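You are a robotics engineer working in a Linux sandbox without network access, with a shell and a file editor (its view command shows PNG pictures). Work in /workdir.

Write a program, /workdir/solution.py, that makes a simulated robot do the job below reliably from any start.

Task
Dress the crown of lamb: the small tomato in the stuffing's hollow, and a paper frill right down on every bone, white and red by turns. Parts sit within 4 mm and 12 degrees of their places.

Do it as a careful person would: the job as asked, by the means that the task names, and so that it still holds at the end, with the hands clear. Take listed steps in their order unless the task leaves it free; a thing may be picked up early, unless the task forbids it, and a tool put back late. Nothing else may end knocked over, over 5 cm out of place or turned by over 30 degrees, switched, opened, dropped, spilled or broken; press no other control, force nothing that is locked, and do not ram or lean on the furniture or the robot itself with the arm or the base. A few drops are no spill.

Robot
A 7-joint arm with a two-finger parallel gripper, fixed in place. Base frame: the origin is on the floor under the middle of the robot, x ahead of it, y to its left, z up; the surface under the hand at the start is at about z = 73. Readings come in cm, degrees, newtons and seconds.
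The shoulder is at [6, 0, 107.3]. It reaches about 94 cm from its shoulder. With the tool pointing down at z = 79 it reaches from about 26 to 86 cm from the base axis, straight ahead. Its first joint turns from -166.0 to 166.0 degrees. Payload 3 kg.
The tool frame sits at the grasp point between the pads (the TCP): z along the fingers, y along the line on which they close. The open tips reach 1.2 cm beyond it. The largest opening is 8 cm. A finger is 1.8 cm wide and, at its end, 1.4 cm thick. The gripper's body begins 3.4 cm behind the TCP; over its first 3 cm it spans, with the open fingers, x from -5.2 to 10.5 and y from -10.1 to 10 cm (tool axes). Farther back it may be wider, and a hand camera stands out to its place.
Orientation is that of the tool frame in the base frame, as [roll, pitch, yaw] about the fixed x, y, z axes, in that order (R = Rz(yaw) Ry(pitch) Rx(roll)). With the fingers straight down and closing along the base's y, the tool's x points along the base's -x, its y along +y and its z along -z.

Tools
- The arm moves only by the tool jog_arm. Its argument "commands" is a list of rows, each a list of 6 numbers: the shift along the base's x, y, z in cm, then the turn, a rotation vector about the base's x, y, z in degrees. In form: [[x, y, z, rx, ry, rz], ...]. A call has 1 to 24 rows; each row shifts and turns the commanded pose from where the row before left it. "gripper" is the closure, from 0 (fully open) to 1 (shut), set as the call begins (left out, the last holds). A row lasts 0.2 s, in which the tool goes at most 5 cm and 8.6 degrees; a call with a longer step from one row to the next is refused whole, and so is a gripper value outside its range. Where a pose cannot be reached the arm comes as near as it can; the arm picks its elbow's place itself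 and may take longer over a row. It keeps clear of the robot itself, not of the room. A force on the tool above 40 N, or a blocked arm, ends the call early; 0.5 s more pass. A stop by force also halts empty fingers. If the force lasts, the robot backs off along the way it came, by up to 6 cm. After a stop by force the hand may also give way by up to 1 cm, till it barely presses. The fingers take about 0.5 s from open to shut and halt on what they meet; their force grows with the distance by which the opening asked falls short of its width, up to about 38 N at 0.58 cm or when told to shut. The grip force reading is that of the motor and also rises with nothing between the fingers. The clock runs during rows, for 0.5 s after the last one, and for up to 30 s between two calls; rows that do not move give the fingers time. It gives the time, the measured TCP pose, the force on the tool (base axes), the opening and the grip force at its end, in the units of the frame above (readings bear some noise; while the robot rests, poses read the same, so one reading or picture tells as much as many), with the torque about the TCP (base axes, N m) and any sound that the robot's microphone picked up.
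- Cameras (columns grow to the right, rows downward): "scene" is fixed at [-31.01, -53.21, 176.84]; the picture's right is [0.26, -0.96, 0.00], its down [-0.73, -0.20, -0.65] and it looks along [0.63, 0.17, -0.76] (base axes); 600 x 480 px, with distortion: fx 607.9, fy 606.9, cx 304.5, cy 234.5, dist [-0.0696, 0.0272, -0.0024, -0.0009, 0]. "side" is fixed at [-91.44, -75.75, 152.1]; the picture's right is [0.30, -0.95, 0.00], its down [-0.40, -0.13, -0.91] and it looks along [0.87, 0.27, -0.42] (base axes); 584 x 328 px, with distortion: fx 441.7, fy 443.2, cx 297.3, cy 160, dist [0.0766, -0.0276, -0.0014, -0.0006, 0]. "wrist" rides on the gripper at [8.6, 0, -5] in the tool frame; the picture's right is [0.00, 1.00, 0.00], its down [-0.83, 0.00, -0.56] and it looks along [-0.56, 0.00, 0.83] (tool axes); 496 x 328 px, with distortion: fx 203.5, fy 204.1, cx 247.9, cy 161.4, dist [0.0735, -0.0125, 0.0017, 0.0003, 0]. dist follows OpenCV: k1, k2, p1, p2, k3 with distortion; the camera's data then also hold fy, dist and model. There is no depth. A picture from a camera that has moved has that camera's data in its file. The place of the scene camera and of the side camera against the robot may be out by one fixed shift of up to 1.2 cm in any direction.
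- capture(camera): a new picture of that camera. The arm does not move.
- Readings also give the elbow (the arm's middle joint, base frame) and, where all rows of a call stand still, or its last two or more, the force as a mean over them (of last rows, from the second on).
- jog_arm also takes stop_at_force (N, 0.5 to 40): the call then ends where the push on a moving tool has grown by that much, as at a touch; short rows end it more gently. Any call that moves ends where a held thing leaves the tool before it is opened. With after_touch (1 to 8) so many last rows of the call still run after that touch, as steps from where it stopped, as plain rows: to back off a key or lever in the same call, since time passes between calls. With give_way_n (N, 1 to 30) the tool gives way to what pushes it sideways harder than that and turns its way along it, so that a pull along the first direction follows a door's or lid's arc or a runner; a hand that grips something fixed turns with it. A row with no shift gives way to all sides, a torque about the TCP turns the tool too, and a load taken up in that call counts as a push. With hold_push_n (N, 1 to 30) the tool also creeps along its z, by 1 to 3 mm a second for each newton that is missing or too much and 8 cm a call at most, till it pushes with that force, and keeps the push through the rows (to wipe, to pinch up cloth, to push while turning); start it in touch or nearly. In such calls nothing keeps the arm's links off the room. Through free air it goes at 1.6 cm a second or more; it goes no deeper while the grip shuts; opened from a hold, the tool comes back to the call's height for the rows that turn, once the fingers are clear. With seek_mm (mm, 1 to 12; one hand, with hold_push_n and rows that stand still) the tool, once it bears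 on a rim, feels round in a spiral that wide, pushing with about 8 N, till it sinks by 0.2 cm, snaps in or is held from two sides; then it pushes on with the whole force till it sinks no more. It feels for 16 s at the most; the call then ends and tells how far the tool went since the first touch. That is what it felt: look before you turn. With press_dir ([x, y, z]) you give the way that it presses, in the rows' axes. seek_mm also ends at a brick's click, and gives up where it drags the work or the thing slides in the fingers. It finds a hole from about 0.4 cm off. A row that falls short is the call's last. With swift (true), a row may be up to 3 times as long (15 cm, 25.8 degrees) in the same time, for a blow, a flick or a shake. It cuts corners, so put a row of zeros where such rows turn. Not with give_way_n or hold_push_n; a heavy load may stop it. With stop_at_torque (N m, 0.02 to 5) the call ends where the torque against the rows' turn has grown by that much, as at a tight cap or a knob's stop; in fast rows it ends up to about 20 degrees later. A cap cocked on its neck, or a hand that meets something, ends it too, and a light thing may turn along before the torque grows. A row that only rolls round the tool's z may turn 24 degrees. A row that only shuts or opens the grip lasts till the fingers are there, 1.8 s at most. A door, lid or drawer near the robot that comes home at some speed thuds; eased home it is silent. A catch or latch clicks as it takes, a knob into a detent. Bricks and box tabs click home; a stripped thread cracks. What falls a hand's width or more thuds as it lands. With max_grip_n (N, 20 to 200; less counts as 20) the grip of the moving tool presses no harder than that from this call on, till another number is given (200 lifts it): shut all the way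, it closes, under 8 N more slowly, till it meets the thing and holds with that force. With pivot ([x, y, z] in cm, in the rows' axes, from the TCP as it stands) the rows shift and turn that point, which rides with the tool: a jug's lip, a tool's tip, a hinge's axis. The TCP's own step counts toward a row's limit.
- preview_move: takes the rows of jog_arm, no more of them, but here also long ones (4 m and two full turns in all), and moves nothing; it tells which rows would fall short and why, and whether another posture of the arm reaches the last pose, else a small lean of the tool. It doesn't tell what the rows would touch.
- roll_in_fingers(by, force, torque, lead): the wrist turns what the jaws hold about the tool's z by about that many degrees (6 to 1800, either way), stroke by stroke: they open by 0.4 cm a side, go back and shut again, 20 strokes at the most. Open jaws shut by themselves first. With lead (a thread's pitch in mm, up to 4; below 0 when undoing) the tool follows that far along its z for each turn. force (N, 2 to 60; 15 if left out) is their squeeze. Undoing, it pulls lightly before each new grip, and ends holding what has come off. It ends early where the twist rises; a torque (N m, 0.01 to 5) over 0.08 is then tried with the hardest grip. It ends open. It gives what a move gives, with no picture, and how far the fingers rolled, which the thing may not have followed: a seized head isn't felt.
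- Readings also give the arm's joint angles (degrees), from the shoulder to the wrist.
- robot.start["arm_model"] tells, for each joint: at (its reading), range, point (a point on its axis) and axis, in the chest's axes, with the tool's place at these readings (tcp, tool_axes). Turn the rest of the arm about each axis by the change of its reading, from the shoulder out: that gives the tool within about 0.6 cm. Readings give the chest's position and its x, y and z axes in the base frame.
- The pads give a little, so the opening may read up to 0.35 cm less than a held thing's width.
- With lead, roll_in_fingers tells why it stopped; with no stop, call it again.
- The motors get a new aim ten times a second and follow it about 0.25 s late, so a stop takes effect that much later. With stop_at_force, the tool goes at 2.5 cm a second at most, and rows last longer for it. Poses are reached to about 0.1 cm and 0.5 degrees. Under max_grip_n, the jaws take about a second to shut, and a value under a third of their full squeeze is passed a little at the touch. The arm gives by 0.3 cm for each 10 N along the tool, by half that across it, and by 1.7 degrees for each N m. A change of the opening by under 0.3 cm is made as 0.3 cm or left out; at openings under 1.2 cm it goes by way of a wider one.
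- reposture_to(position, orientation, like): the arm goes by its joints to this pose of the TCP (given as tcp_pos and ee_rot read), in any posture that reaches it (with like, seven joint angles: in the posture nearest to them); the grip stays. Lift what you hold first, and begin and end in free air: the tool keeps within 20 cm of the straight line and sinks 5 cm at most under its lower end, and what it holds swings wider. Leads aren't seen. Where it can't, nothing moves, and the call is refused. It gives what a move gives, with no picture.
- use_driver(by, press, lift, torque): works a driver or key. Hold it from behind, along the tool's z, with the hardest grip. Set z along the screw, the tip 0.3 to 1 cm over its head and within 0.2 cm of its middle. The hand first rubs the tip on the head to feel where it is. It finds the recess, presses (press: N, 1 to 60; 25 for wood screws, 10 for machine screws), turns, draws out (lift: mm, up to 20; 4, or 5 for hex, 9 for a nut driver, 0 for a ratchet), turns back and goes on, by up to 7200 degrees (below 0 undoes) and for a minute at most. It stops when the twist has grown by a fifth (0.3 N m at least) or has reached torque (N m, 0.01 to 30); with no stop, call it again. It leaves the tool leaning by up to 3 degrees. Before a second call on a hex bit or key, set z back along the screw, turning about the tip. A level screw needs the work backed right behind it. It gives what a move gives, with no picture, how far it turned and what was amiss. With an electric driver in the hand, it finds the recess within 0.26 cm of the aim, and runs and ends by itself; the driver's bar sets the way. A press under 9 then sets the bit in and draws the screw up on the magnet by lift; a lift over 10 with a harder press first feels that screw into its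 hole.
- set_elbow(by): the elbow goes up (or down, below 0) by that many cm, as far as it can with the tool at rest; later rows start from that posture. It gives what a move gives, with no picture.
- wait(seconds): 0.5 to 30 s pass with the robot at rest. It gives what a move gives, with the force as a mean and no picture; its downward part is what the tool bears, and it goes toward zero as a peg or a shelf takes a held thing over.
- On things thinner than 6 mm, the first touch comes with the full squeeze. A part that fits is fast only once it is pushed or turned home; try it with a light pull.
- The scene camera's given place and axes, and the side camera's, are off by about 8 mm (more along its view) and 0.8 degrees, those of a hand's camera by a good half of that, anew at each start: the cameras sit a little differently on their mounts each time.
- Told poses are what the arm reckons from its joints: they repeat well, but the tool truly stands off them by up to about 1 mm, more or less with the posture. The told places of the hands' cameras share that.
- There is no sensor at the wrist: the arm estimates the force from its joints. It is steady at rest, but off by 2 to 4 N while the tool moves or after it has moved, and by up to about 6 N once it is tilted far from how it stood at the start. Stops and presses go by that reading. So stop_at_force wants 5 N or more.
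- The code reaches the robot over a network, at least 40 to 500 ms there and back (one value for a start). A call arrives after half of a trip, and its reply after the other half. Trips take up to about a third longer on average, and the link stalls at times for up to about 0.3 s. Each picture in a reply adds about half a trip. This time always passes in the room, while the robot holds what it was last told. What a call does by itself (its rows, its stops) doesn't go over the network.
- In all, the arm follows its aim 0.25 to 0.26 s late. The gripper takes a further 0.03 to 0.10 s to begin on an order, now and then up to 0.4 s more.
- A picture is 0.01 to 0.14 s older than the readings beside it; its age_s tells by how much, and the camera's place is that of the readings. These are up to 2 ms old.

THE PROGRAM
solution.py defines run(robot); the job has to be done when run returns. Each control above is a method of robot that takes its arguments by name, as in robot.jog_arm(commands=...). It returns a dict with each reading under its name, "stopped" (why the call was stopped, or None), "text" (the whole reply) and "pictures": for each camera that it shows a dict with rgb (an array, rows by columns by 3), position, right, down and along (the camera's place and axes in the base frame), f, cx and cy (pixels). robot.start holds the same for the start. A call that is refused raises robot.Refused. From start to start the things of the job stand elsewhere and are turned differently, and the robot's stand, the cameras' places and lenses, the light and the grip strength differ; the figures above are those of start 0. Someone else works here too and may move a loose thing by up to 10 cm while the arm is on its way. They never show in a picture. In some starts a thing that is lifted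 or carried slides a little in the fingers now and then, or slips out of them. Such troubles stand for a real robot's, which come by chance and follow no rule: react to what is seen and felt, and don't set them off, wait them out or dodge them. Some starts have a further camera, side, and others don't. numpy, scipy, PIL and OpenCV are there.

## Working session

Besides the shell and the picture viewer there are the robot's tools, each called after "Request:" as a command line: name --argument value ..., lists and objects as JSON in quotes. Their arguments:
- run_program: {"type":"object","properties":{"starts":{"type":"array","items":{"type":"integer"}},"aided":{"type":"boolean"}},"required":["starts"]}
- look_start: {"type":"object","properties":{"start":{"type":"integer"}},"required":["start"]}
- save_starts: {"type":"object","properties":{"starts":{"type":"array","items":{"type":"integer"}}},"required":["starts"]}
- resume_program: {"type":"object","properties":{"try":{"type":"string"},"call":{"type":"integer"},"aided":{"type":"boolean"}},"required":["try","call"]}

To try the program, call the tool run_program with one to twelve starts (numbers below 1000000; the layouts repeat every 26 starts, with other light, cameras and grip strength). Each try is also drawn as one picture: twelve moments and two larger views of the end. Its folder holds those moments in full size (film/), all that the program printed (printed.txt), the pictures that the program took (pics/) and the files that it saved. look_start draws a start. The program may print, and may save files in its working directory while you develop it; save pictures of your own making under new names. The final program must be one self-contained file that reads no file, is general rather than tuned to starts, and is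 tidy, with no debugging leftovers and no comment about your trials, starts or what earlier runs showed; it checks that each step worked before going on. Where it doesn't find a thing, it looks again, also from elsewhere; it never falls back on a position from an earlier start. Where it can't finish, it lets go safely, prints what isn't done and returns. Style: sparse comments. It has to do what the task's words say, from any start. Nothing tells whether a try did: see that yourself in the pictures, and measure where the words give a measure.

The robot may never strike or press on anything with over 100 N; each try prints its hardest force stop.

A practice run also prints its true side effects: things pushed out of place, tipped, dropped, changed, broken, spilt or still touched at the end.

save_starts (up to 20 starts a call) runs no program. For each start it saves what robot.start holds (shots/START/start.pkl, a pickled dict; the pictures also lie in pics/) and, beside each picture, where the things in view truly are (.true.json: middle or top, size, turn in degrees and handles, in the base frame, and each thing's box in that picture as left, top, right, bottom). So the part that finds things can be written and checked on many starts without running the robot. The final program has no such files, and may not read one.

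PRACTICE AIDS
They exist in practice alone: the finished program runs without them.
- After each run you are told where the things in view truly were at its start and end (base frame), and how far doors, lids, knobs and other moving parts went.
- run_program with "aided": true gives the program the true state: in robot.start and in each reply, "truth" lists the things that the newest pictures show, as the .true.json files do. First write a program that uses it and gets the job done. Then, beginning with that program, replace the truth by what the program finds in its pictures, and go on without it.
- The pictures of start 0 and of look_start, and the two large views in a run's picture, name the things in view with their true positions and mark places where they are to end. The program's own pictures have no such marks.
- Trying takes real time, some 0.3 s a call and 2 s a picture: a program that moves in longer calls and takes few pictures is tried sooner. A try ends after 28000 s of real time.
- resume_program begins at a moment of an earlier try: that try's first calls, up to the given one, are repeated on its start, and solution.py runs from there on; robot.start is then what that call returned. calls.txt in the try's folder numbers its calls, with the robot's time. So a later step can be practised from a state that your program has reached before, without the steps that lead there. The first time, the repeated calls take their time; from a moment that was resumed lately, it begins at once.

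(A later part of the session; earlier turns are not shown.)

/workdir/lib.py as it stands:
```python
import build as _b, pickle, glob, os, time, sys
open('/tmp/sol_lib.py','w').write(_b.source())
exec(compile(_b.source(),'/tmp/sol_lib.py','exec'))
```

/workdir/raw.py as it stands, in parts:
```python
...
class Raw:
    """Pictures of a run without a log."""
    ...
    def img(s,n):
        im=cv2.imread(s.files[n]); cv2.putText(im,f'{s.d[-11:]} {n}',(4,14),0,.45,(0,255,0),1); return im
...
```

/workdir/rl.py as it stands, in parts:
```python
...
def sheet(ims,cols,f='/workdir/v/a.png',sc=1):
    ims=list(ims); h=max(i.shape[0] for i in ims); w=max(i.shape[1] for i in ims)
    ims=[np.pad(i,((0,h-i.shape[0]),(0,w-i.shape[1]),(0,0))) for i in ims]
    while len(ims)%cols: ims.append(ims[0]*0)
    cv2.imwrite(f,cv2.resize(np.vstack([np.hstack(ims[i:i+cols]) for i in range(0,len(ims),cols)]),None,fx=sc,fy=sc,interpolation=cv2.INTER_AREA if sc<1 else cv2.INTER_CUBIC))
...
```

View /workdir/v/a.png

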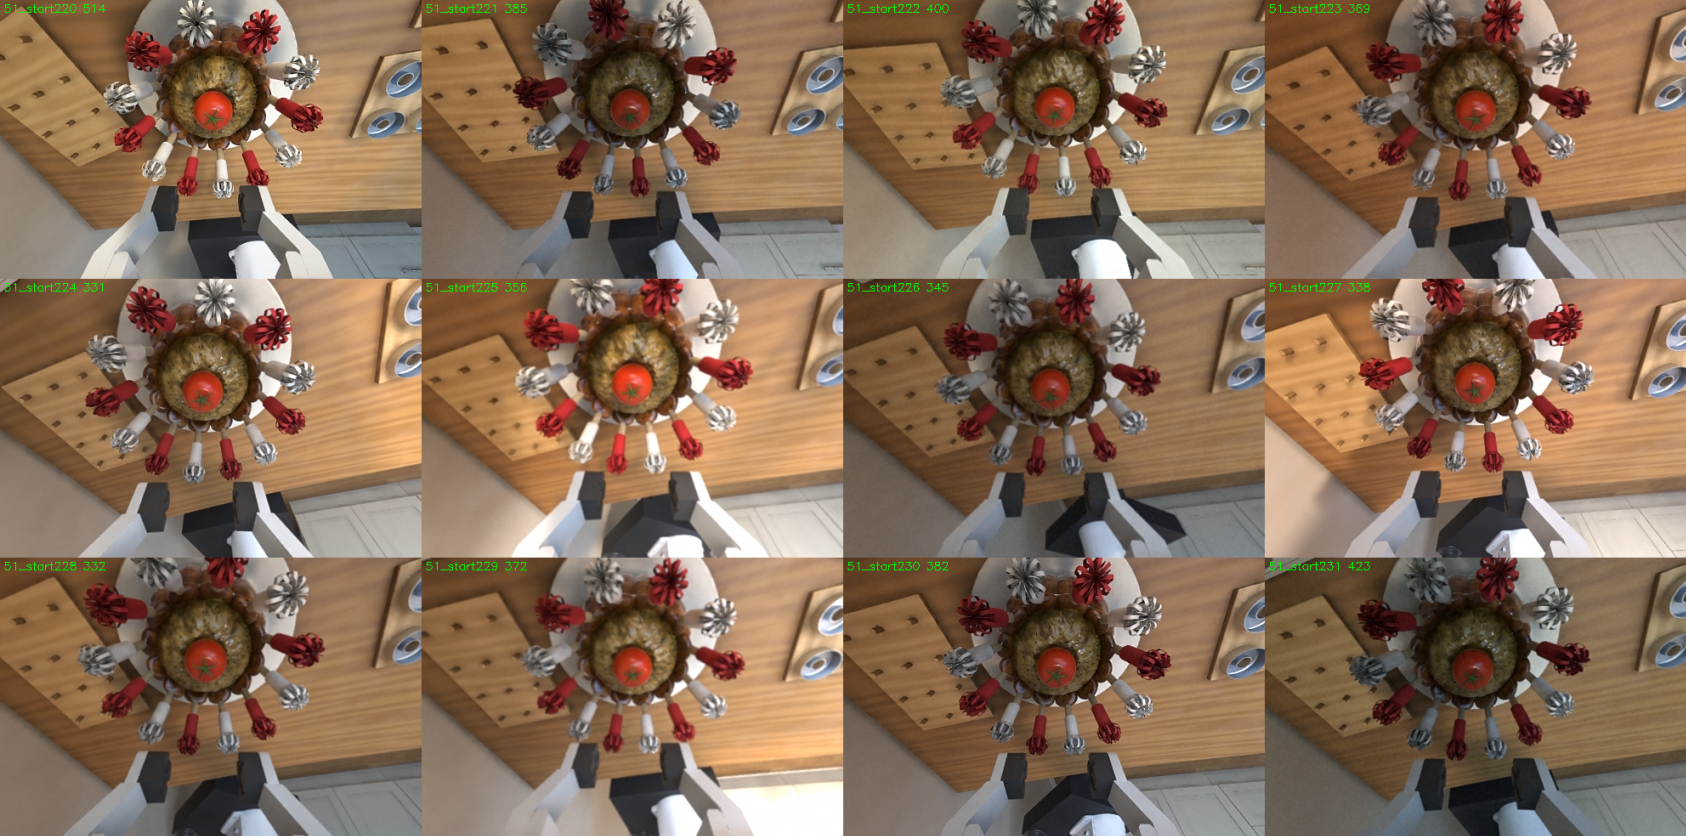

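Request:
run_program --starts '[232,233,234,235,236,237,238,239,240,241,242,244]'

```text
start 232: the program ran to its end; ended at 805 s after 376 calls; force stops 0; side effects: none; picture: runs/052_start232/film.png
truly, at the start (base frame, cm): paper frill middle [54.2, 30.9, 76.4], turned 91.0 degrees; paper frill middle [65.8, 31.2, 76.4], turned 91.0 degrees; paper frill middle [54.3, 25.3, 76.4], turned 91.0 degrees; paper frill middle [65.9, 25.6, 76.4], turned 91.0 degrees; paper frill middle [45.6, 16.5, 75.4], turned -5.0 degrees; paper frill middle [66.0, 20.0, 76.4], turned 91.0 degrees; paper frill middle [60.0, 31.1, 76.4], turned 91.0 degrees; paper frill middle [65.6, 39.4, 75.4], turned 138.0 degrees; paper frill middle [60.1, 25.5, 76.4], turned 91.0 degrees; paper frill middle [71.7, 25.8, 76.4], turned 91.0 degrees; paper frill middle [60.2, 19.9, 76.4], turned 91.0 degrees; paper frill middle [77.1, 18.6, 74.1], turned -97.0 degrees; small tomato middle [49.8, -18.0, 74.8], turned 17.0 degrees
truly, at the end (base frame, cm): paper frill middle [72.8, 2.1, 86.7], turned 62.0 degrees; paper frill middle [71.7, 6.1, 86.7], turned 69.0 degrees; paper frill middle [60.4, -5.1, 86.7], turned -8.0 degrees; paper frill middle [71.7, -2.0, 86.7], turned -176.0 degrees; paper frill middle [56.3, 2.1, 86.7], turned 3.0 degrees; paper frill middle [64.6, -6.1, 86.7], turned 137.0 degrees; paper frill middle [68.7, -5.1, 86.7], turned 145.0 degrees; paper frill middle [57.5, -2.0, 86.7], turned 158.0 degrees; paper frill middle [60.4, 9.2, 86.7], turned 146.0 degrees; paper frill middle [64.6, 10.2, 86.7], turned 130.0 degrees; paper frill middle [68.7, 9.2, 86.7], turned 84.0 degrees; paper frill middle [57.4, 6.2, 86.7], turned 97.0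 degrees; small tomato middle [64.5, 2.1, 83.9], turned -28.0 degrees
The crown is dressed.

start 233: the program ran to its end; ended at 752 s after 404 calls; force stops 0; side effects: none; picture: runs/052_start233/film.png
truly, at the start (base frame, cm): paper frill middle [44.2, 21.4, 75.4], turned 52.0 degrees; paper frill middle [67.5, 34.4, 75.4], turned -150.0 degrees; paper frill middle [55.2, 22.3, 76.4], turned 88.0 degrees; paper frill middle [66.7, 21.8, 76.4], turned 88.0 degrees; paper frill middle [57.9, 10.5, 74.1], turned -40.0 degrees; paper frill middle [66.5, 16.2, 76.4], turned 88.0 degrees; paper frill middle [56.9, 34.9, 75.4], turned 148.0 degrees; paper frill middle [72.9, 34.9, 75.4], turned 130.0 degrees; paper frill middle [60.9, 22.1, 76.4], turned 88.0 degrees; paper frill middle [72.5, 21.6, 76.4], turned 88.0 degrees; paper frill middle [60.7, 16.5, 76.4], turned 88.0 degrees; paper frill middle [72.3, 16.0, 76.4], turned 88.0 degrees; small tomato middle [55.4, -22.7, 74.8], turned 64.0 degrees
truly, at the end (base frame, cm): paper frill middle [71.7, 1.1, 86.7], turned -77.0 degrees; paper frill middle [56.2, -3.0, 86.7], turned -164.0 degrees; paper frill middle [64.5, -11.3, 86.7], turned 120.0 degrees; paper frill middle [60.3, 4.1, 86.7], turned 158.0 degrees; paper frill middle [57.3, 1.1, 86.7], turned 104.0 degrees; paper frill middle [68.6, -10.2, 86.7], turned 158.0 degrees; paper frill middle [57.3, -7.1, 86.7], turned -64.0 degrees; paper frill middle [60.3, -10.1, 86.7], turned 172.0 degrees; paper frill middle [71.6, -7.2, 86.7], turned 66.0 degrees; paper frill middle [72.7, -3.1, 86.7], turned 74.0 degrees; paper frill middle [64.4, 5.3, 86.7], turned 119.0 degrees; paper frill middle [68.5, 4.0, 86.7],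 turned 104.0 degrees; small tomato middle [64.3, -3.0, 83.9], turned 87.0 degrees
The crown is dressed.

start 234: the program ran to its end; ended at 712 s after 351 calls; force stops 0; side effects: none; picture: runs/052_start234/film.png
truly, at the start (base frame, cm): paper frill middle [58.3, -19.2, 76.4], turned 45.0 degrees; paper frill middle [66.5, -27.4, 76.4], turned 45.0 degrees; paper frill middle [55.9, -25.1, 76.4], turned -147.0 degrees; paper frill middle [62.5, -31.4, 76.4], turned 45.0 degrees; paper frill middle [41.2, -19.1, 75.4], turned 36.0 degrees; paper frill middle [58.5, -35.4, 76.4], turned 45.0 degrees; paper frill middle [62.4, -23.3, 76.4], turned 45.0 degrees; paper frill middle [77.9, -32.6, 75.4], turned 125.0 degrees; paper frill middle [58.8, -28.9, 76.4], turned -11.0 degrees; paper frill middle [66.6, -35.5, 76.4], turned 45.0 degrees; paper frill middle [54.4, -31.3, 76.4], turned 45.0 degrees; paper frill middle [62.6, -39.5, 76.4], turned 45.0 degrees; small tomato middle [21.6, -42.4, 74.8], turned 56.0 degrees; lamb crown roast middle [43.5, -47.7, 80.5], turned -135.0 degrees; serving platter middle [43.5, -47.7, 74.0], turned 45.0 degrees; frill board middle [60.5, -29.3, 74.3], turned -135.0 degrees
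truly, at the end (base frame, cm): paper frill middle [51.5, -45.5, 86.7], turned -47.0 degrees; paper frill middle [35.7, -45.6, 86.7], turned 90.0 degrees; paper frill middle [45.6, -39.7, 86.7], turned 57.0 degrees; paper frill middle [37.7, -53.6, 86.7], turned 59.0 degrees; paper frill middle [37.7, -41.8, 86.7], turned 9.0 degrees; paper frill middle [51.5, -49.9, 86.7], turned 82.0 degrees; paper frill middle [49.4, -53.5, 86.7], turned -97.0 degrees; paper frill middle [41.3, -39.7, 86.7], turned 141.0 degrees; paper frill middle [41.4, -55.7, 86.7], turned 10.0 degrees; paper frill middle [45.7, -55.7, 86.7], turned 121.0 degrees; paper frill middle [35.5, -49.8, 86.7], turned -53.0 degrees; paper frill middle [49.3, -41.8, 86.7], turned -17.0 degrees; small tomato middle [43.5, -47.5, 83.9], turned -87.0 degrees; lamb crown roast middle [43.5, -47.7, 80.5], turned -135.0 degrees; serving platter middle [43.5, -47.7, 74.0], turned 45.0 degrees; frill board middle [60.5, -29.3, 74.3], turned -135.0 degrees
The crown is dressed.

start 235: the program ran to its end; ended at 644 s after 357 calls; force stops 0; side effects: none; picture: runs/052_start235/film.png
truly, at the start (base frame, cm): paper frill middle [22.8, 61.8, 76.4], turned 135.0 degrees; paper frill middle [34.0, 72.3, 76.4], turned 120.0 degrees; paper frill middle [26.7, 57.8, 76.4], turned 135.0 degrees; paper frill middle [34.9, 66.0, 76.4], turned 135.0 degrees; paper frill middle [28.0, 42.7, 75.4], turned 3.0 degrees; paper frill middle [38.9, 62.1, 76.4], turned 135.0 degrees; paper frill middle [26.9, 65.9, 76.4], turned 135.0 degrees; paper frill middle [40.3, 79.0, 75.4], turned -40.0 degrees; paper frill middle [30.8, 61.9, 76.4], turned 135.0 degrees; paper frill middle [46.8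, 71.2, 75.4], turned 126.0 degrees; paper frill middle [35.8, 53.7, 75.4], turned 35.0 degrees; paper frill middle [44.1, 66.8, 76.4], turned 151.0 degrees; small tomato middle [67.1, 35.4, 74.8], turned 162.0 degrees
truly, at the end (base frame, cm): paper frill middle [43.3, 49.2, 86.7], turned -171.0 degrees; paper frill middle [59.2, 49.1, 86.7], turned 46.0 degrees; paper frill middle [49.1, 55.1, 86.7], turned 138.0 degrees; paper frill middle [53.4, 55.0, 86.7], turned -114.0 degrees; paper frill middle [57.1, 52.8, 86.7], turned -51.0 degrees; paper frill middle [57.1, 41.3, 86.7], turned -177.0 degrees; paper frill middle [59.2, 44.9, 86.7], turned 174.0 degrees; paper frill middle [49.2, 39.2, 86.7], turned 77.0 degrees; paper frill middle [53.5, 39.0, 86.7], turned 129.0 degrees; paper frill middle [43.3, 45.0, 86.7], turned 11.0 degrees; paper frill middle [45.4, 41.2, 86.7], turned 19.0 degrees; paper frill middle [45.5, 52.9, 86.7], turned 106.0 degrees; small tomato middle [51.1, 47.1, 83.9], turned 163.0 degrees
The crown is dressed.

start 236: the program ran to its end; ended at 603 s after 347 calls; force stops 0; side effects: none; picture: runs/052_start236/film.png
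truly, at the start (base frame, cm): paper frill middle [26.3, 65.3, 76.4], turned 135.0 degrees; paper frill middle [34.5, 73.5, 76.4], turned 135.0 degrees; paper frill middle [30.3, 61.4, 76.4], turned 135.0 degrees; paper frill middle [38.5, 69.6, 76.4], turned 135.0 degrees; paper frill middle [31.4, 50.8, 75.4], turned -174.0 degrees; paper frill middle [42.4, 65.6, 76.4], turned 135.0 degrees; paper frill middle [30.4, 69.4, 76.4], turned 135.0 degrees; paper frill middle [33.2, 80.7, 75.4], turned 161.0 degrees; paper frill middle [35.6, 66.2, 76.4], turned 4.0 degrees; paper frill middle [42.6, 73.7, 76.4], turned 135.0 degrees; paper frill middle [37.1, 58.0, 76.4], turned 85.0 degrees; paper frill middle [46.5, 69.7, 76.4], turned 135.0 degrees; small tomato middle [43.6, 31.0, 74.8], turned 37.0 degrees; lamb crown roast middle [54.8, 50.6, 80.5], turned -45.0 degrees; serving platter middle [54.8, 50.6, 74.0], turned 135.0 degrees; frill board middle [36.4, 67.5, 74.3], turned -45.0 degrees
truly, at the end (base frame, cm): paper frill middle [52.7, 58.6, 86.7], turned -4.0 degrees; paper frill middle [52.7, 42.7, 86.7], turned -174.0 degrees; paper frill middle [57.0, 42.6, 86.7], turned 137.0 degrees; paper frill middle [60.6, 44.9, 86.7], turned 176.0 degrees; paper frill middle [60.7, 56.4, 86.7], turned -68.0 degrees; paper frill middle [46.9, 48.6, 86.7], turned -134.0 degrees; paper frill middle [62.8, 48.5, 86.7], turned -23.0 degrees; paper frill middle [56.9, 58.6, 86.7], turned 55.0 degrees; paper frill middle [49.0, 44.7, 86.7], turned 10.0 degrees; paper frill middle [62.8, 52.7, 86.7], turned -174.0 degrees; paper frill middle [46.8, 52.7, 86.7], turned 152.0 degrees; paper frill middle [49.0, 56.5, 86.7], turned 120.0 degrees; small tomato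 middle [54.9, 50.7, 83.9], turned 82.0 degrees; lamb crown roast middle [54.8, 50.6, 80.5], turned -45.0 degrees; serving platter middle [54.8, 50.6, 74.0], turned 135.0 degrees; frill board middle [36.4, 67.5, 74.3], turned -45.0 degrees
The crown is dressed.

start 237: the program ran to its end; ended at 627 s after 347 calls; force stops 0; side effects: none; picture: runs/052_start237/film.png
truly, at the start (base frame, cm): paper frill middle [27.4, 60.2, 76.4], turned 139.0 degrees; paper frill middle [35.1, 68.9, 76.4], turned 139.0 degrees; paper frill middle [31.6, 56.5, 76.4], turned 139.0 degrees; paper frill middle [39.3, 65.2, 76.4], turned 139.0 degrees; paper frill middle [28.9, 35.3, 75.4], turned 101.0 degrees; paper frill middle [43.5, 61.5, 76.4], turned 139.0 degrees; paper frill middle [31.2, 64.5, 76.4], turned 139.0 degrees; paper frill middle [40.0, 75.3, 76.4], turned 112.0 degrees; paper frill middle [35.5, 60.8, 76.4], turned 139.0 degrees; paper frill middle [43.1, 69.6, 76.4], turned 139.0 degrees; paper frill middle [39.7, 57.1, 76.4], turned 139.0 degrees; paper frill middle [46.5, 64.9, 76.4], turned -20.0 degrees; small tomato middle [50.3, 22.1, 74.8], turned 126.0 degrees; lamb crown roast middle [54.8, 43.5, 80.5], turned -45.0 degrees; serving platter middle [54.8, 43.5, 74.0], turned 135.0 degrees; frill board middle [37.4, 63.0, 74.3], turned -41.0 degrees
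truly, at the end (base frame, cm): paper frill middle [49.0, 37.6, 86.7], turned -172.0 degrees; paper frill middle [46.8, 41.4, 86.7], turned -139.0 degrees; paper frill middle [62.8, 41.4, 86.7], turned -168.0 degrees; paper frill middle [49.0, 49.4, 86.7], turned 171.0 degrees; paper frill middle [52.7, 51.5, 86.7], turned -85.0 degrees; paper frill middle [60.7, 37.6, 86.7], turned 149.0 degrees; paper frill middle [60.7, 49.4, 86.7], turned 111.0 degrees; paper frill middle [62.6, 45.5, 86.7], turned 91.0 degrees; paper frill middle [57.0, 35.5, 86.7], turned 133.0 degrees; paper frill middle [57.0, 51.5, 86.7], turned 153.0 degrees; paper frill middle [46.8, 45.7, 86.7], turned -168.0 degrees; paper frill middle [52.7, 35.5, 86.7], turned 150.0 degrees; small tomato middle [54.8, 43.6, 83.9], turned -47.0 degrees; lamb crown roast middle [54.8, 43.5, 80.5], turned -45.0 degrees; serving platter middle [54.8, 43.5, 74.0], turned 135.0 degrees; frill board middle [37.4, 63.0, 74.3], turned -41.0 degrees
The crown is dressed.

start 238: the program ran to its end; ended at 685 s after 359 calls; force stops 0; side effects: none; picture: runs/052_start238/film.png
truly, at the start (base frame, cm): paper frill middle [15.7, 68.9, 76.4], turned 135.0 degrees; paper frill middle [23.9, 77.1, 76.4], turned 135.0 degrees; paper frill middle [19.7, 64.9, 76.4], turned 135.0 degrees; paper frill middle [27.9, 73.1, 76.4], turned 135.0 degrees; paper frill middle [19.1, 47.7, 75.4], turned -170.0 degrees; paper frill middle [31.8, 69.2, 76.4], turned 135.0 degrees; paper frill middle [19.8, 73.0, 76.4], turned 135.0 degrees; paper frill middle [17.3, 80.9, 75.4], turned -96.0 degrees; paper frill middle [23.8, 69.0, 76.4], turned 135.0 degrees; paper frill middle [32.0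, 77.2, 76.4], turned 135.0 degrees; paper frill middle [28.0, 46.6, 75.4], turned 72.0 degrees; paper frill middle [35.9, 73.3, 76.4], turned 135.0 degrees; small tomato middle [43.2, 30.8, 74.8], turned -139.0 degrees; drip cup middle [56.4, 26.6, 74.8], turned 135.0 degrees; drip cup middle [61.5, 21.5, 74.8], turned 135.0 degrees; drip cup middle [66.5, 16.5, 74.8], turned 135.0 degrees
truly, at the end (base frame, cm): paper frill middle [36.2, 51.9, 86.7], turned -153.0 degrees; paper frill middle [36.2, 56.2, 86.7], turned 89.0 degrees; paper frill middle [50.1, 48.2, 86.7], turned 151.0 degrees; paper frill middle [46.4, 46.1, 86.7], turned 137.0 degrees; paper frill middle [52.2, 56.2, 86.7], turned 72.0 degrees; paper frill middle [52.2, 51.9, 86.7], turned -163.0 degrees; paper frill middle [38.4, 60.0, 86.7], turned 152.0 degrees; paper frill middle [50.0, 60.0, 86.7], turned -116.0 degrees; paper frill middle [42.1, 46.1, 86.7], turned 58.0 degrees; paper frill middle [42.1, 62.1, 86.7], turned 89.0 degrees; paper frill middle [46.4, 62.1, 86.7], turned 126.0 degrees; paper frill middle [38.4, 48.2, 86.7], turned 73.0 degrees; small tomato middle [44.4, 54.0, 83.9], turned 176.0 degrees; drip cup middle [56.4, 26.6, 74.8], turned 135.0 degrees; drip cup middle [61.5, 21.5, 74.8], turned 135.0 degrees; drip cup middle [66.5, 16.5, 74.8], turned 135.0 degrees
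The crown is dressed.

start 239: the program ran to its end; ended at 735 s after 352 calls; force stops 0; side effects: none; picture: runs/052_start239/film.png
truly, at the start (base frame, cm): paper frill middle [21.6, 59.2, 76.4], turned 137.0 degrees; paper frill middle [25.8, 67.3, 76.4], turned 144.0 degrees; paper frill middle [25.7, 55.3, 76.4], turned 137.0 degrees; paper frill middle [33.7, 63.8, 76.4], turned 137.0 degrees; paper frill middle [29.8, 51.5, 76.4], turned 137.0 degrees; paper frill middle [37.7, 60.0, 76.4], turned 137.0 degrees; paper frill middle [28.4, 78.3, 75.4], turned 68.0 degrees; paper frill middle [36.1, 82.4, 75.4], turned -96.0 degrees; paper frill middle [29.7, 59.6, 76.4], turned 137.0 degrees; paper frill middle [37.6, 68.0, 76.4], turned 137.0 degrees; paper frill middle [33.8, 55.7, 76.4], turned 137.0 degrees; paper frill middle [44.3, 65.1, 76.4], turned -28.0 degrees; small tomato middle [64.1, 31.6, 74.8], turned 111.0 degrees
truly, at the end (base frame, cm): paper frill middle [57.1, 41.1, 86.7], turned 162.0 degrees; paper frill middle [57.2, 52.8, 86.7], turned 68.0 degrees; paper frill middle [53.5, 55.0, 86.7], turned -174.0 degrees; paper frill middle [59.2, 44.8, 86.7], turned -152.0 degrees; paper frill middle [45.4, 52.8, 86.7], turned 157.0 degrees; paper frill middle [49.1, 55.0, 86.7], turned 153.0 degrees; paper frill middle [59.3, 49.1, 86.7], turned 62.0 degrees; paper frill middle [45.5, 41.2, 86.7], turned -74.0 degrees; paper frill middle [43.3, 44.8, 86.7], turned 40.0 degrees; paper frill middle [43.3, 49.1, 86.7], turned -161.0 degrees; paper frill middle [49.2, 39.0, 86.7], turned 65.0 degrees; paper frill middle [53.4, 39.0, 86.7], turned -121.0 degrees; small tomato middle [51.3, 46.9, 83.9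], turned 119.0 degrees
The crown is dressed.

start 240: the program ran to its end; ended at 719 s after 379 calls; force stops 0; side effects: none; picture: runs/052_start240/film.png
truly, at the start (base frame, cm): paper frill middle [43.1, 18.8, 75.4], turned -123.0 degrees; paper frill middle [69.5, 26.8, 76.4], turned 35.0 degrees; paper frill middle [54.8, 22.0, 76.4], turned 90.0 degrees; paper frill middle [66.4, 22.0, 76.4], turned 90.0 degrees; paper frill middle [52.1, 15.0, 76.4], turned -148.0 degrees; paper frill middle [66.4, 16.4, 76.4], turned 90.0 degrees; paper frill middle [60.6, 27.6, 76.4], turned 90.0 degrees; paper frill middle [68.6, 34.4, 75.4], turned -44.0 degrees; paper frill middle [60.6, 22.0, 76.4], turned 90.0 degrees; paper frill middle [77.7, 19.1, 74.1], turned -69.0 degrees; paper frill middle [60.6, 16.4, 76.4], turned 90.0 degrees; paper frill middle [72.2, 16.4, 76.4], turned 90.0 degrees; small tomato middle [50.0, -21.2, 74.8], turned 14.0 degrees; frill board middle [63.5, 22.0, 74.3], turned -90.0 degrees
truly, at the end (base frame, cm): paper frill middle [71.7, 1.1, 86.7], turned 109.0 degrees; paper frill middle [68.6, 4.2, 86.7], turned 169.0 degrees; paper frill middle [57.3, 1.1, 86.7], turned 2.0 degrees; paper frill middle [72.7, -3.0, 86.7], turned 70.0 degrees; paper frill middle [57.4, -7.2, 86.7], turned 108.0 degrees; paper frill middle [60.4, -10.0, 86.7], turned 105.0 degrees; paper frill middle [71.6, -7.0, 86.7], turned -97.0 degrees; paper frill middle [56.2, -3.0, 86.7], turned -45.0 degrees; paper frill middle [64.5, -11.3, 86.7], turned 114.0 degrees; paper frill middle [68.5, -10.1, 86.7], turned -67.0 degrees; paper frill middle [64.5, 5.2, 86.7], turned 113.0 degrees; paper frill middle [60.4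, 4.1, 86.7], turned 82.0 degrees; small tomato middle [64.5, -3.0, 83.9], turned 134.0 degrees; frill board middle [63.5, 22.0, 74.3], turned -90.0 degrees
The crown is dressed.

start 241: the program ran to its end; ended at 890 s after 409 calls; force stops 0; side effects: none; picture: runs/052_start241/film.png
truly, at the start (base frame, cm): paper frill middle [64.8, 37.6, 76.4], turned 90.0 degrees; paper frill middle [76.4, 37.6, 76.4], turned 90.0 degrees; paper frill middle [64.8, 32.0, 76.4], turned 90.0 degrees; paper frill middle [76.4, 32.0, 76.4], turned 90.0 degrees; paper frill middle [52.5, 19.9, 75.4], turned -125.0 degrees; paper frill middle [76.4, 26.4, 76.4], turned 90.0 degrees; paper frill middle [70.5, 44.2, 75.4], turned 113.0 degrees; paper frill middle [81.4, 45.2, 75.4], turned 1.0 degrees; paper frill middle [70.6, 32.0, 76.4], turned 90.0 degrees; paper frill middle [88.0, 31.6, 75.4], turned 11.0 degrees; paper frill middle [70.6, 26.4, 76.4], turned 90.0 degrees; paper frill middle [82.2, 26.4, 76.4], turned 90.0 degrees; small tomato middle [73.5, -13.7, 74.8], turned 96.0 degrees; drip cup middle [63.7, -21.1, 74.8], turned 90.0 degrees; drip cup middle [63.7, -28.2, 74.8], turned 90.0 degrees
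truly, at the end (base frame, cm): paper frill middle [70.4, -0.2, 86.7], turned 84.0 degrees; paper frill middle [74.4, 15.1, 86.7], turned 120.0 degrees; paper frill middle [78.6, -0.2, 86.7], turned 131.0 degrees; paper frill middle [67.3, 11.1, 86.7], turned -169.0 degrees; paper frill middle [78.7, 14.1, 86.7], turned 113.0 degrees; paper frill middle [74.4, -1.3, 86.7], turned 110.0 degrees; paper frill middle [82.8, 6.9, 86.7], turned 39.0 degrees; paper frill middle [81.6, 2.8, 86.7], turned 0.0 degrees; paper frill middle [66.2, 7.0, 86.7], turned -23.0 degrees; paper frill middle [81.6, 11.0, 86.7], turned -45.0 degrees; paper frill middle [70.3, 14.2, 86.7], turned 135.0 degrees; paper frill middle [67.4, 2.8, 86.7], turned -159.0 degrees; small tomato middle [74.6, 7.1, 83.9], turned -121.0 degrees; drip cup middle [63.7, -21.1, 74.8], turned 90.0 degrees; drip cup middle [63.7, -28.2, 74.8], turned 90.0 degrees
The crown is dressed.

start 242: the program ran to its end; ended at 649 s after 374 calls; force stops 0; side effects: none; picture: runs/052_start242/film.png
truly, at the start (base frame, cm): paper frill middle [57.0, 51.9, 76.4], turned 84.0 degrees; paper frill middle [68.5, 50.6, 76.4], turned 84.0 degrees; paper frill middle [56.4, 46.3, 76.4], turned 84.0 degrees; paper frill middle [67.9, 45.1, 76.4], turned 84.0 degrees; paper frill middle [43.4, 31.1, 75.4], turned -49.0 degrees; paper frill middle [67.3, 39.5, 76.4], turned 84.0 degrees; paper frill middle [62.8, 51.2, 76.4], turned 84.0 degrees; paper frill middle [74.3, 50.0, 76.4], turned 84.0 degrees; paper frill middle [62.2, 45.7, 76.4], turned 84.0 degrees; paper frill middle [73.7, 44.4, 76.4], turned 84.0 degrees; paper frill middle [57.9, 35.1, 74.1], turned 18.0 degrees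; paper frill middle [73.1, 38.9, 76.4], turned 84.0 degrees; small tomato middle [46.9, 10.2, 74.8], turned 103.0 degrees; lamb crown roast middle [64.5, 17.0, 80.5], turned -90.0 degrees; serving platter middle [64.5, 17.0, 74.0], turned 90.0 degrees; drip cup middle [53.7, -11.1, 74.8], turned 90.0 degrees
truly, at the end (base frame, cm): paper frill middle [71.6, 12.9, 86.7], turned -68.0 degrees; paper frill middle [60.3, 24.1, 86.7], turned 75.0 degrees; paper frill middle [71.6, 21.1, 86.7], turned 61.0 degrees; paper frill middle [68.6, 24.0, 86.7], turned 76.0 degrees; paper frill middle [64.4, 8.8, 86.7], turned 11.0 degrees; paper frill middle [72.6, 16.9, 86.7], turned 62.0 degrees; paper frill middle [64.4, 25.3, 86.7], turned 8.0 degrees; paper frill middle [60.3, 9.9, 86.7], turned -147.0 degrees; paper frill middle [57.3, 21.2, 86.7], turned 152.0 degrees; paper frill middle [56.2, 17.1, 86.7], turned -60.0 degrees; paper frill middle [57.3, 13.0, 86.7], turned -118.0 degrees; paper frill middle [68.6, 10.0, 86.7], turned 146.0 degrees; small tomato middle [64.4, 17.1, 83.9], turned 96.0 degrees; lamb crown roast middle [64.5, 17.0, 80.5], turned -90.0 degrees; serving platter middle [64.5, 17.0, 74.0], turned 90.0 degrees; drip cup middle [53.7, -11.1, 74.8], turned 90.0 degrees
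The crown is dressed.

start 244: the program ran to its end; ended at 750 s after 435 calls; force stops 0; side effects: none; picture: runs/052_start244/film.png
truly, at the start (base frame, cm): paper frill middle [14.9, 39.9, 75.4], turned 32.0 degrees; paper frill middle [22.6, 75.1, 76.4], turned 136.0 degrees; paper frill middle [18.5, 62.9, 76.4], turned 136.0 degrees; paper frill middle [26.6, 71.2, 76.4], turned 136.0 degrees; paper frill middle [26.0, 44.1, 75.4], turned 32.0 degrees; paper frill middle [30.6, 67.3, 76.4], turned 136.0 degrees; paper frill middle [16.8, 69.4, 76.4], turned 172.0 degrees; paper frill middle [28.5, 80.8, 76.4], turned 25.0 degrees; paper frill middle [22.5, 67.0, 76.4], turned 136.0 degrees; paper frill middle [30.6, 75.3, 76.4], turned 136.0 degrees; paper frill middle [36.2, 62.9, 75.4], turned 45.0 degrees; paper frill middle [36.9, 71.9, 76.4], turned -127.0 degrees; small tomato middle [43.6, 27.7, 74.8], turned 155.0 degrees; frill board middle [24.5, 69.1, 74.3], turned -44.0 degrees
truly, at the end (base frame, cm): paper frill middle [49.9, 58.6, 86.7], turned 158.0 degrees; paper frill middle [42.0, 44.8, 86.7], turned 149.0 degrees; paper frill middle [53.6, 44.8, 86.7], turned 161.0 degrees; paper frill middle [55.8, 48.6, 86.7], turned -163.0 degrees; paper frill middle [55.7, 52.8, 86.7], turned -149.0 degrees; paper frill middle [45.6, 58.6, 86.7], turned 146.0 degrees; paper frill middle [45.7, 42.7, 86.7], turned -159.0 degrees; paper frill middle [53.5, 56.4, 86.7], turned 31.0 degrees; paper frill middle [41.9, 56.5, 86.7], turned 160.0 degrees; paper frill middle [39.9, 52.6, 86.7], turned 98.0 degrees; paper frill middle [39.8, 48.5, 86.7], turned -38.0 degrees; paper frill middle [49.9, 42.7, 86.7],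 turned 60.0 degrees; small tomato middle [47.8, 50.7, 83.9], turned -148.0 degrees; frill board middle [24.5, 69.1, 74.3], turned -44.0 degrees
Looking again: a thing is no longer where it was.
The crown is dressed.
```

```bash
cd /workdir && cmp solution.py runs/052_start244/solution.py && cmp solution.py runs/051_start220/solution.py && echo same; cat runs/05[12]_*/printed.txt | sort | uniq -c; python - <<'EOF'
from raw import *
ims=[]
for s in [*range(232,243),244]:
    R=Raw(f'052_start{s}'); ims.append(R.img(R.ns[-1]))
sheet(ims,4,sc=.85)
EOF
cmp solution.py old/final_v3.py && echo unchanged
```

```text
same
      1 Looking again: a thing is no longer where it was.
     24 The crown is dressed.
unchanged
```

View /workdir/v/a.png

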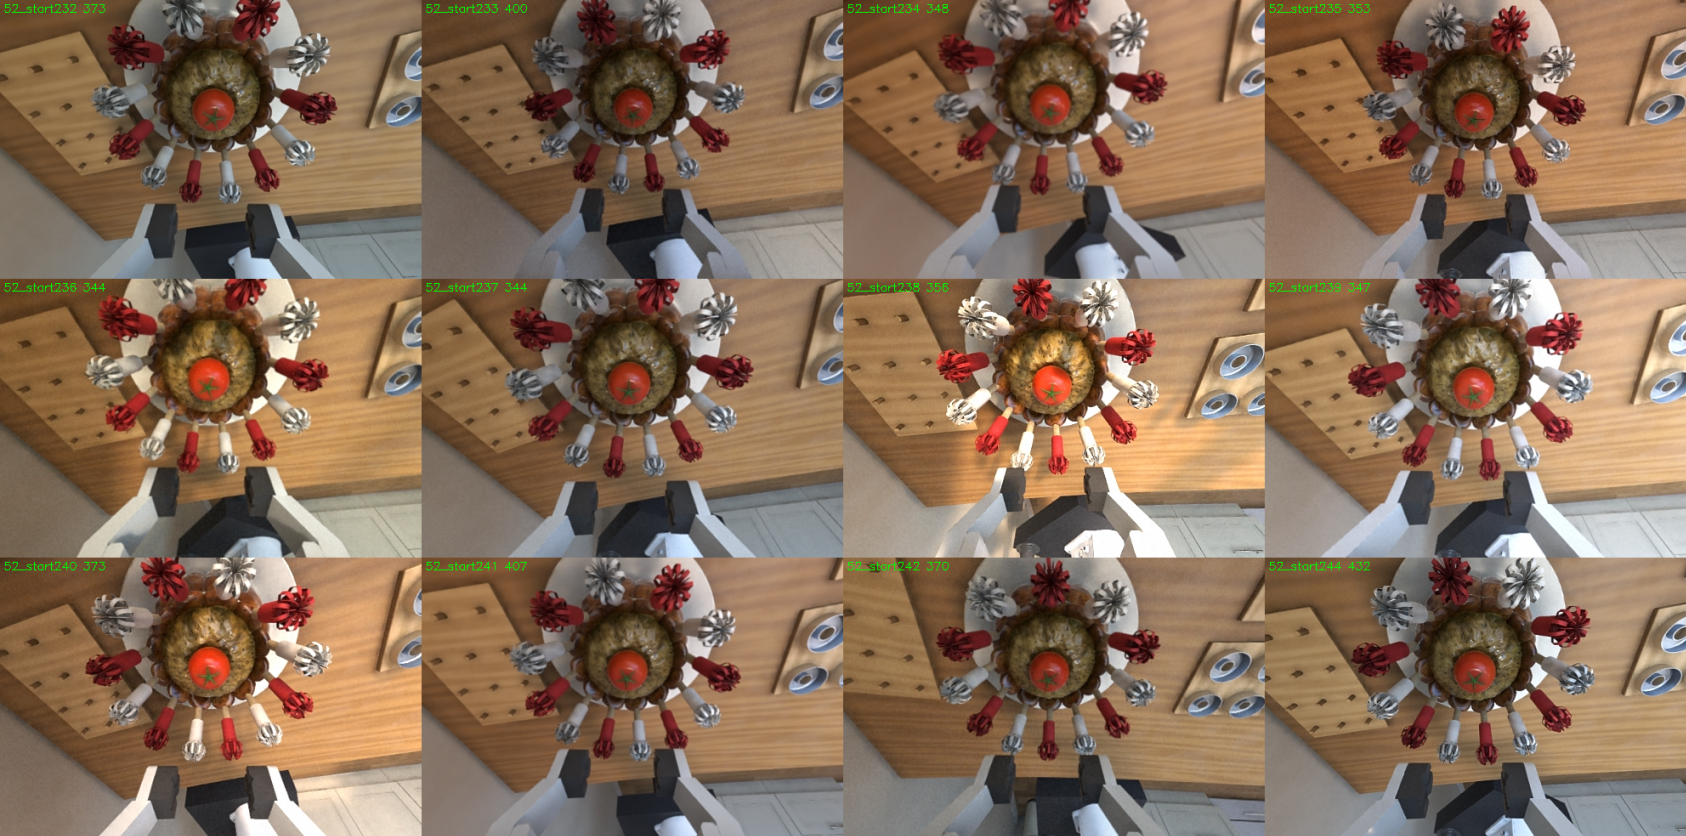

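```bash
cd /workdir && for d in runs/038* runs/04[0-3]*; do echo "$d: $(head -1 $d/calls.txt) ... $(tail -1 $d/calls.txt) | $(tr '\n' '|' < $d/printed.txt | cut -c1-260)"; grep -c "def pinch\|sabot\|class Spy" $d/solution.py; done
```

```text
runs/038_start103: 1 3.5 s jog_arm ... 372 686.6 s reposture_to | The crown is dressed.|
1
runs/038_start107: 1 2.8 s jog_arm ... 344 560.8 s jog_arm | The crown is dressed.|
1
runs/038_start110: 1 2.0 s jog_arm ... 449 741.6 s jog_arm | Looking again: a thing is no longer where it was.|The crown is dressed.|
1
runs/038_start111: 1 3.0 s jog_arm ... 461 780.0 s jog_arm | Looking again: a thing slipped out of the fingers.|The crown is dressed.|
1
runs/040_start116: 1 2.3 s jog_arm ... 857 1453.5 s capture | [74.65, 47.89, 81.95] [-0.2, -2.8, 2.6] [24.7, 68.9, 11.8, 52.9, 24.9, 45.2, -87.6]|[74.6, 47.89, 81.52] [-173.5, 32.1, -78.6] [-1.4, -3.6, 4.5] [-0.01, -0.13, 0.25] [24.7, 69.3, 12.0, 52.9, 25.0, 44.7, -88.0] None|[74.62, 47.88, 80.93] [-173.4, 32.2, -78.4] [
0
0
0
0
0
0
runs/043_start118: 1 2.5 s jog_arm ... 317 618.3 s capture | [79.0, 39.56, 76.97] 4.01 0.0 [([77.7, 29.3, 75.4], 180)]|[79.02, 39.55, 76.98] 3.21 0.1 [([77.7, 29.3, 75.4], 180)]|[79.02, 39.54, 76.97] 2.82 0.1 [([77.7, 29.3, 75.4], 180)]|[79.02, 39.54, 76.97] 2.23 0.1 [([77.7, 29.3, 75.4], 180)]|
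0
```

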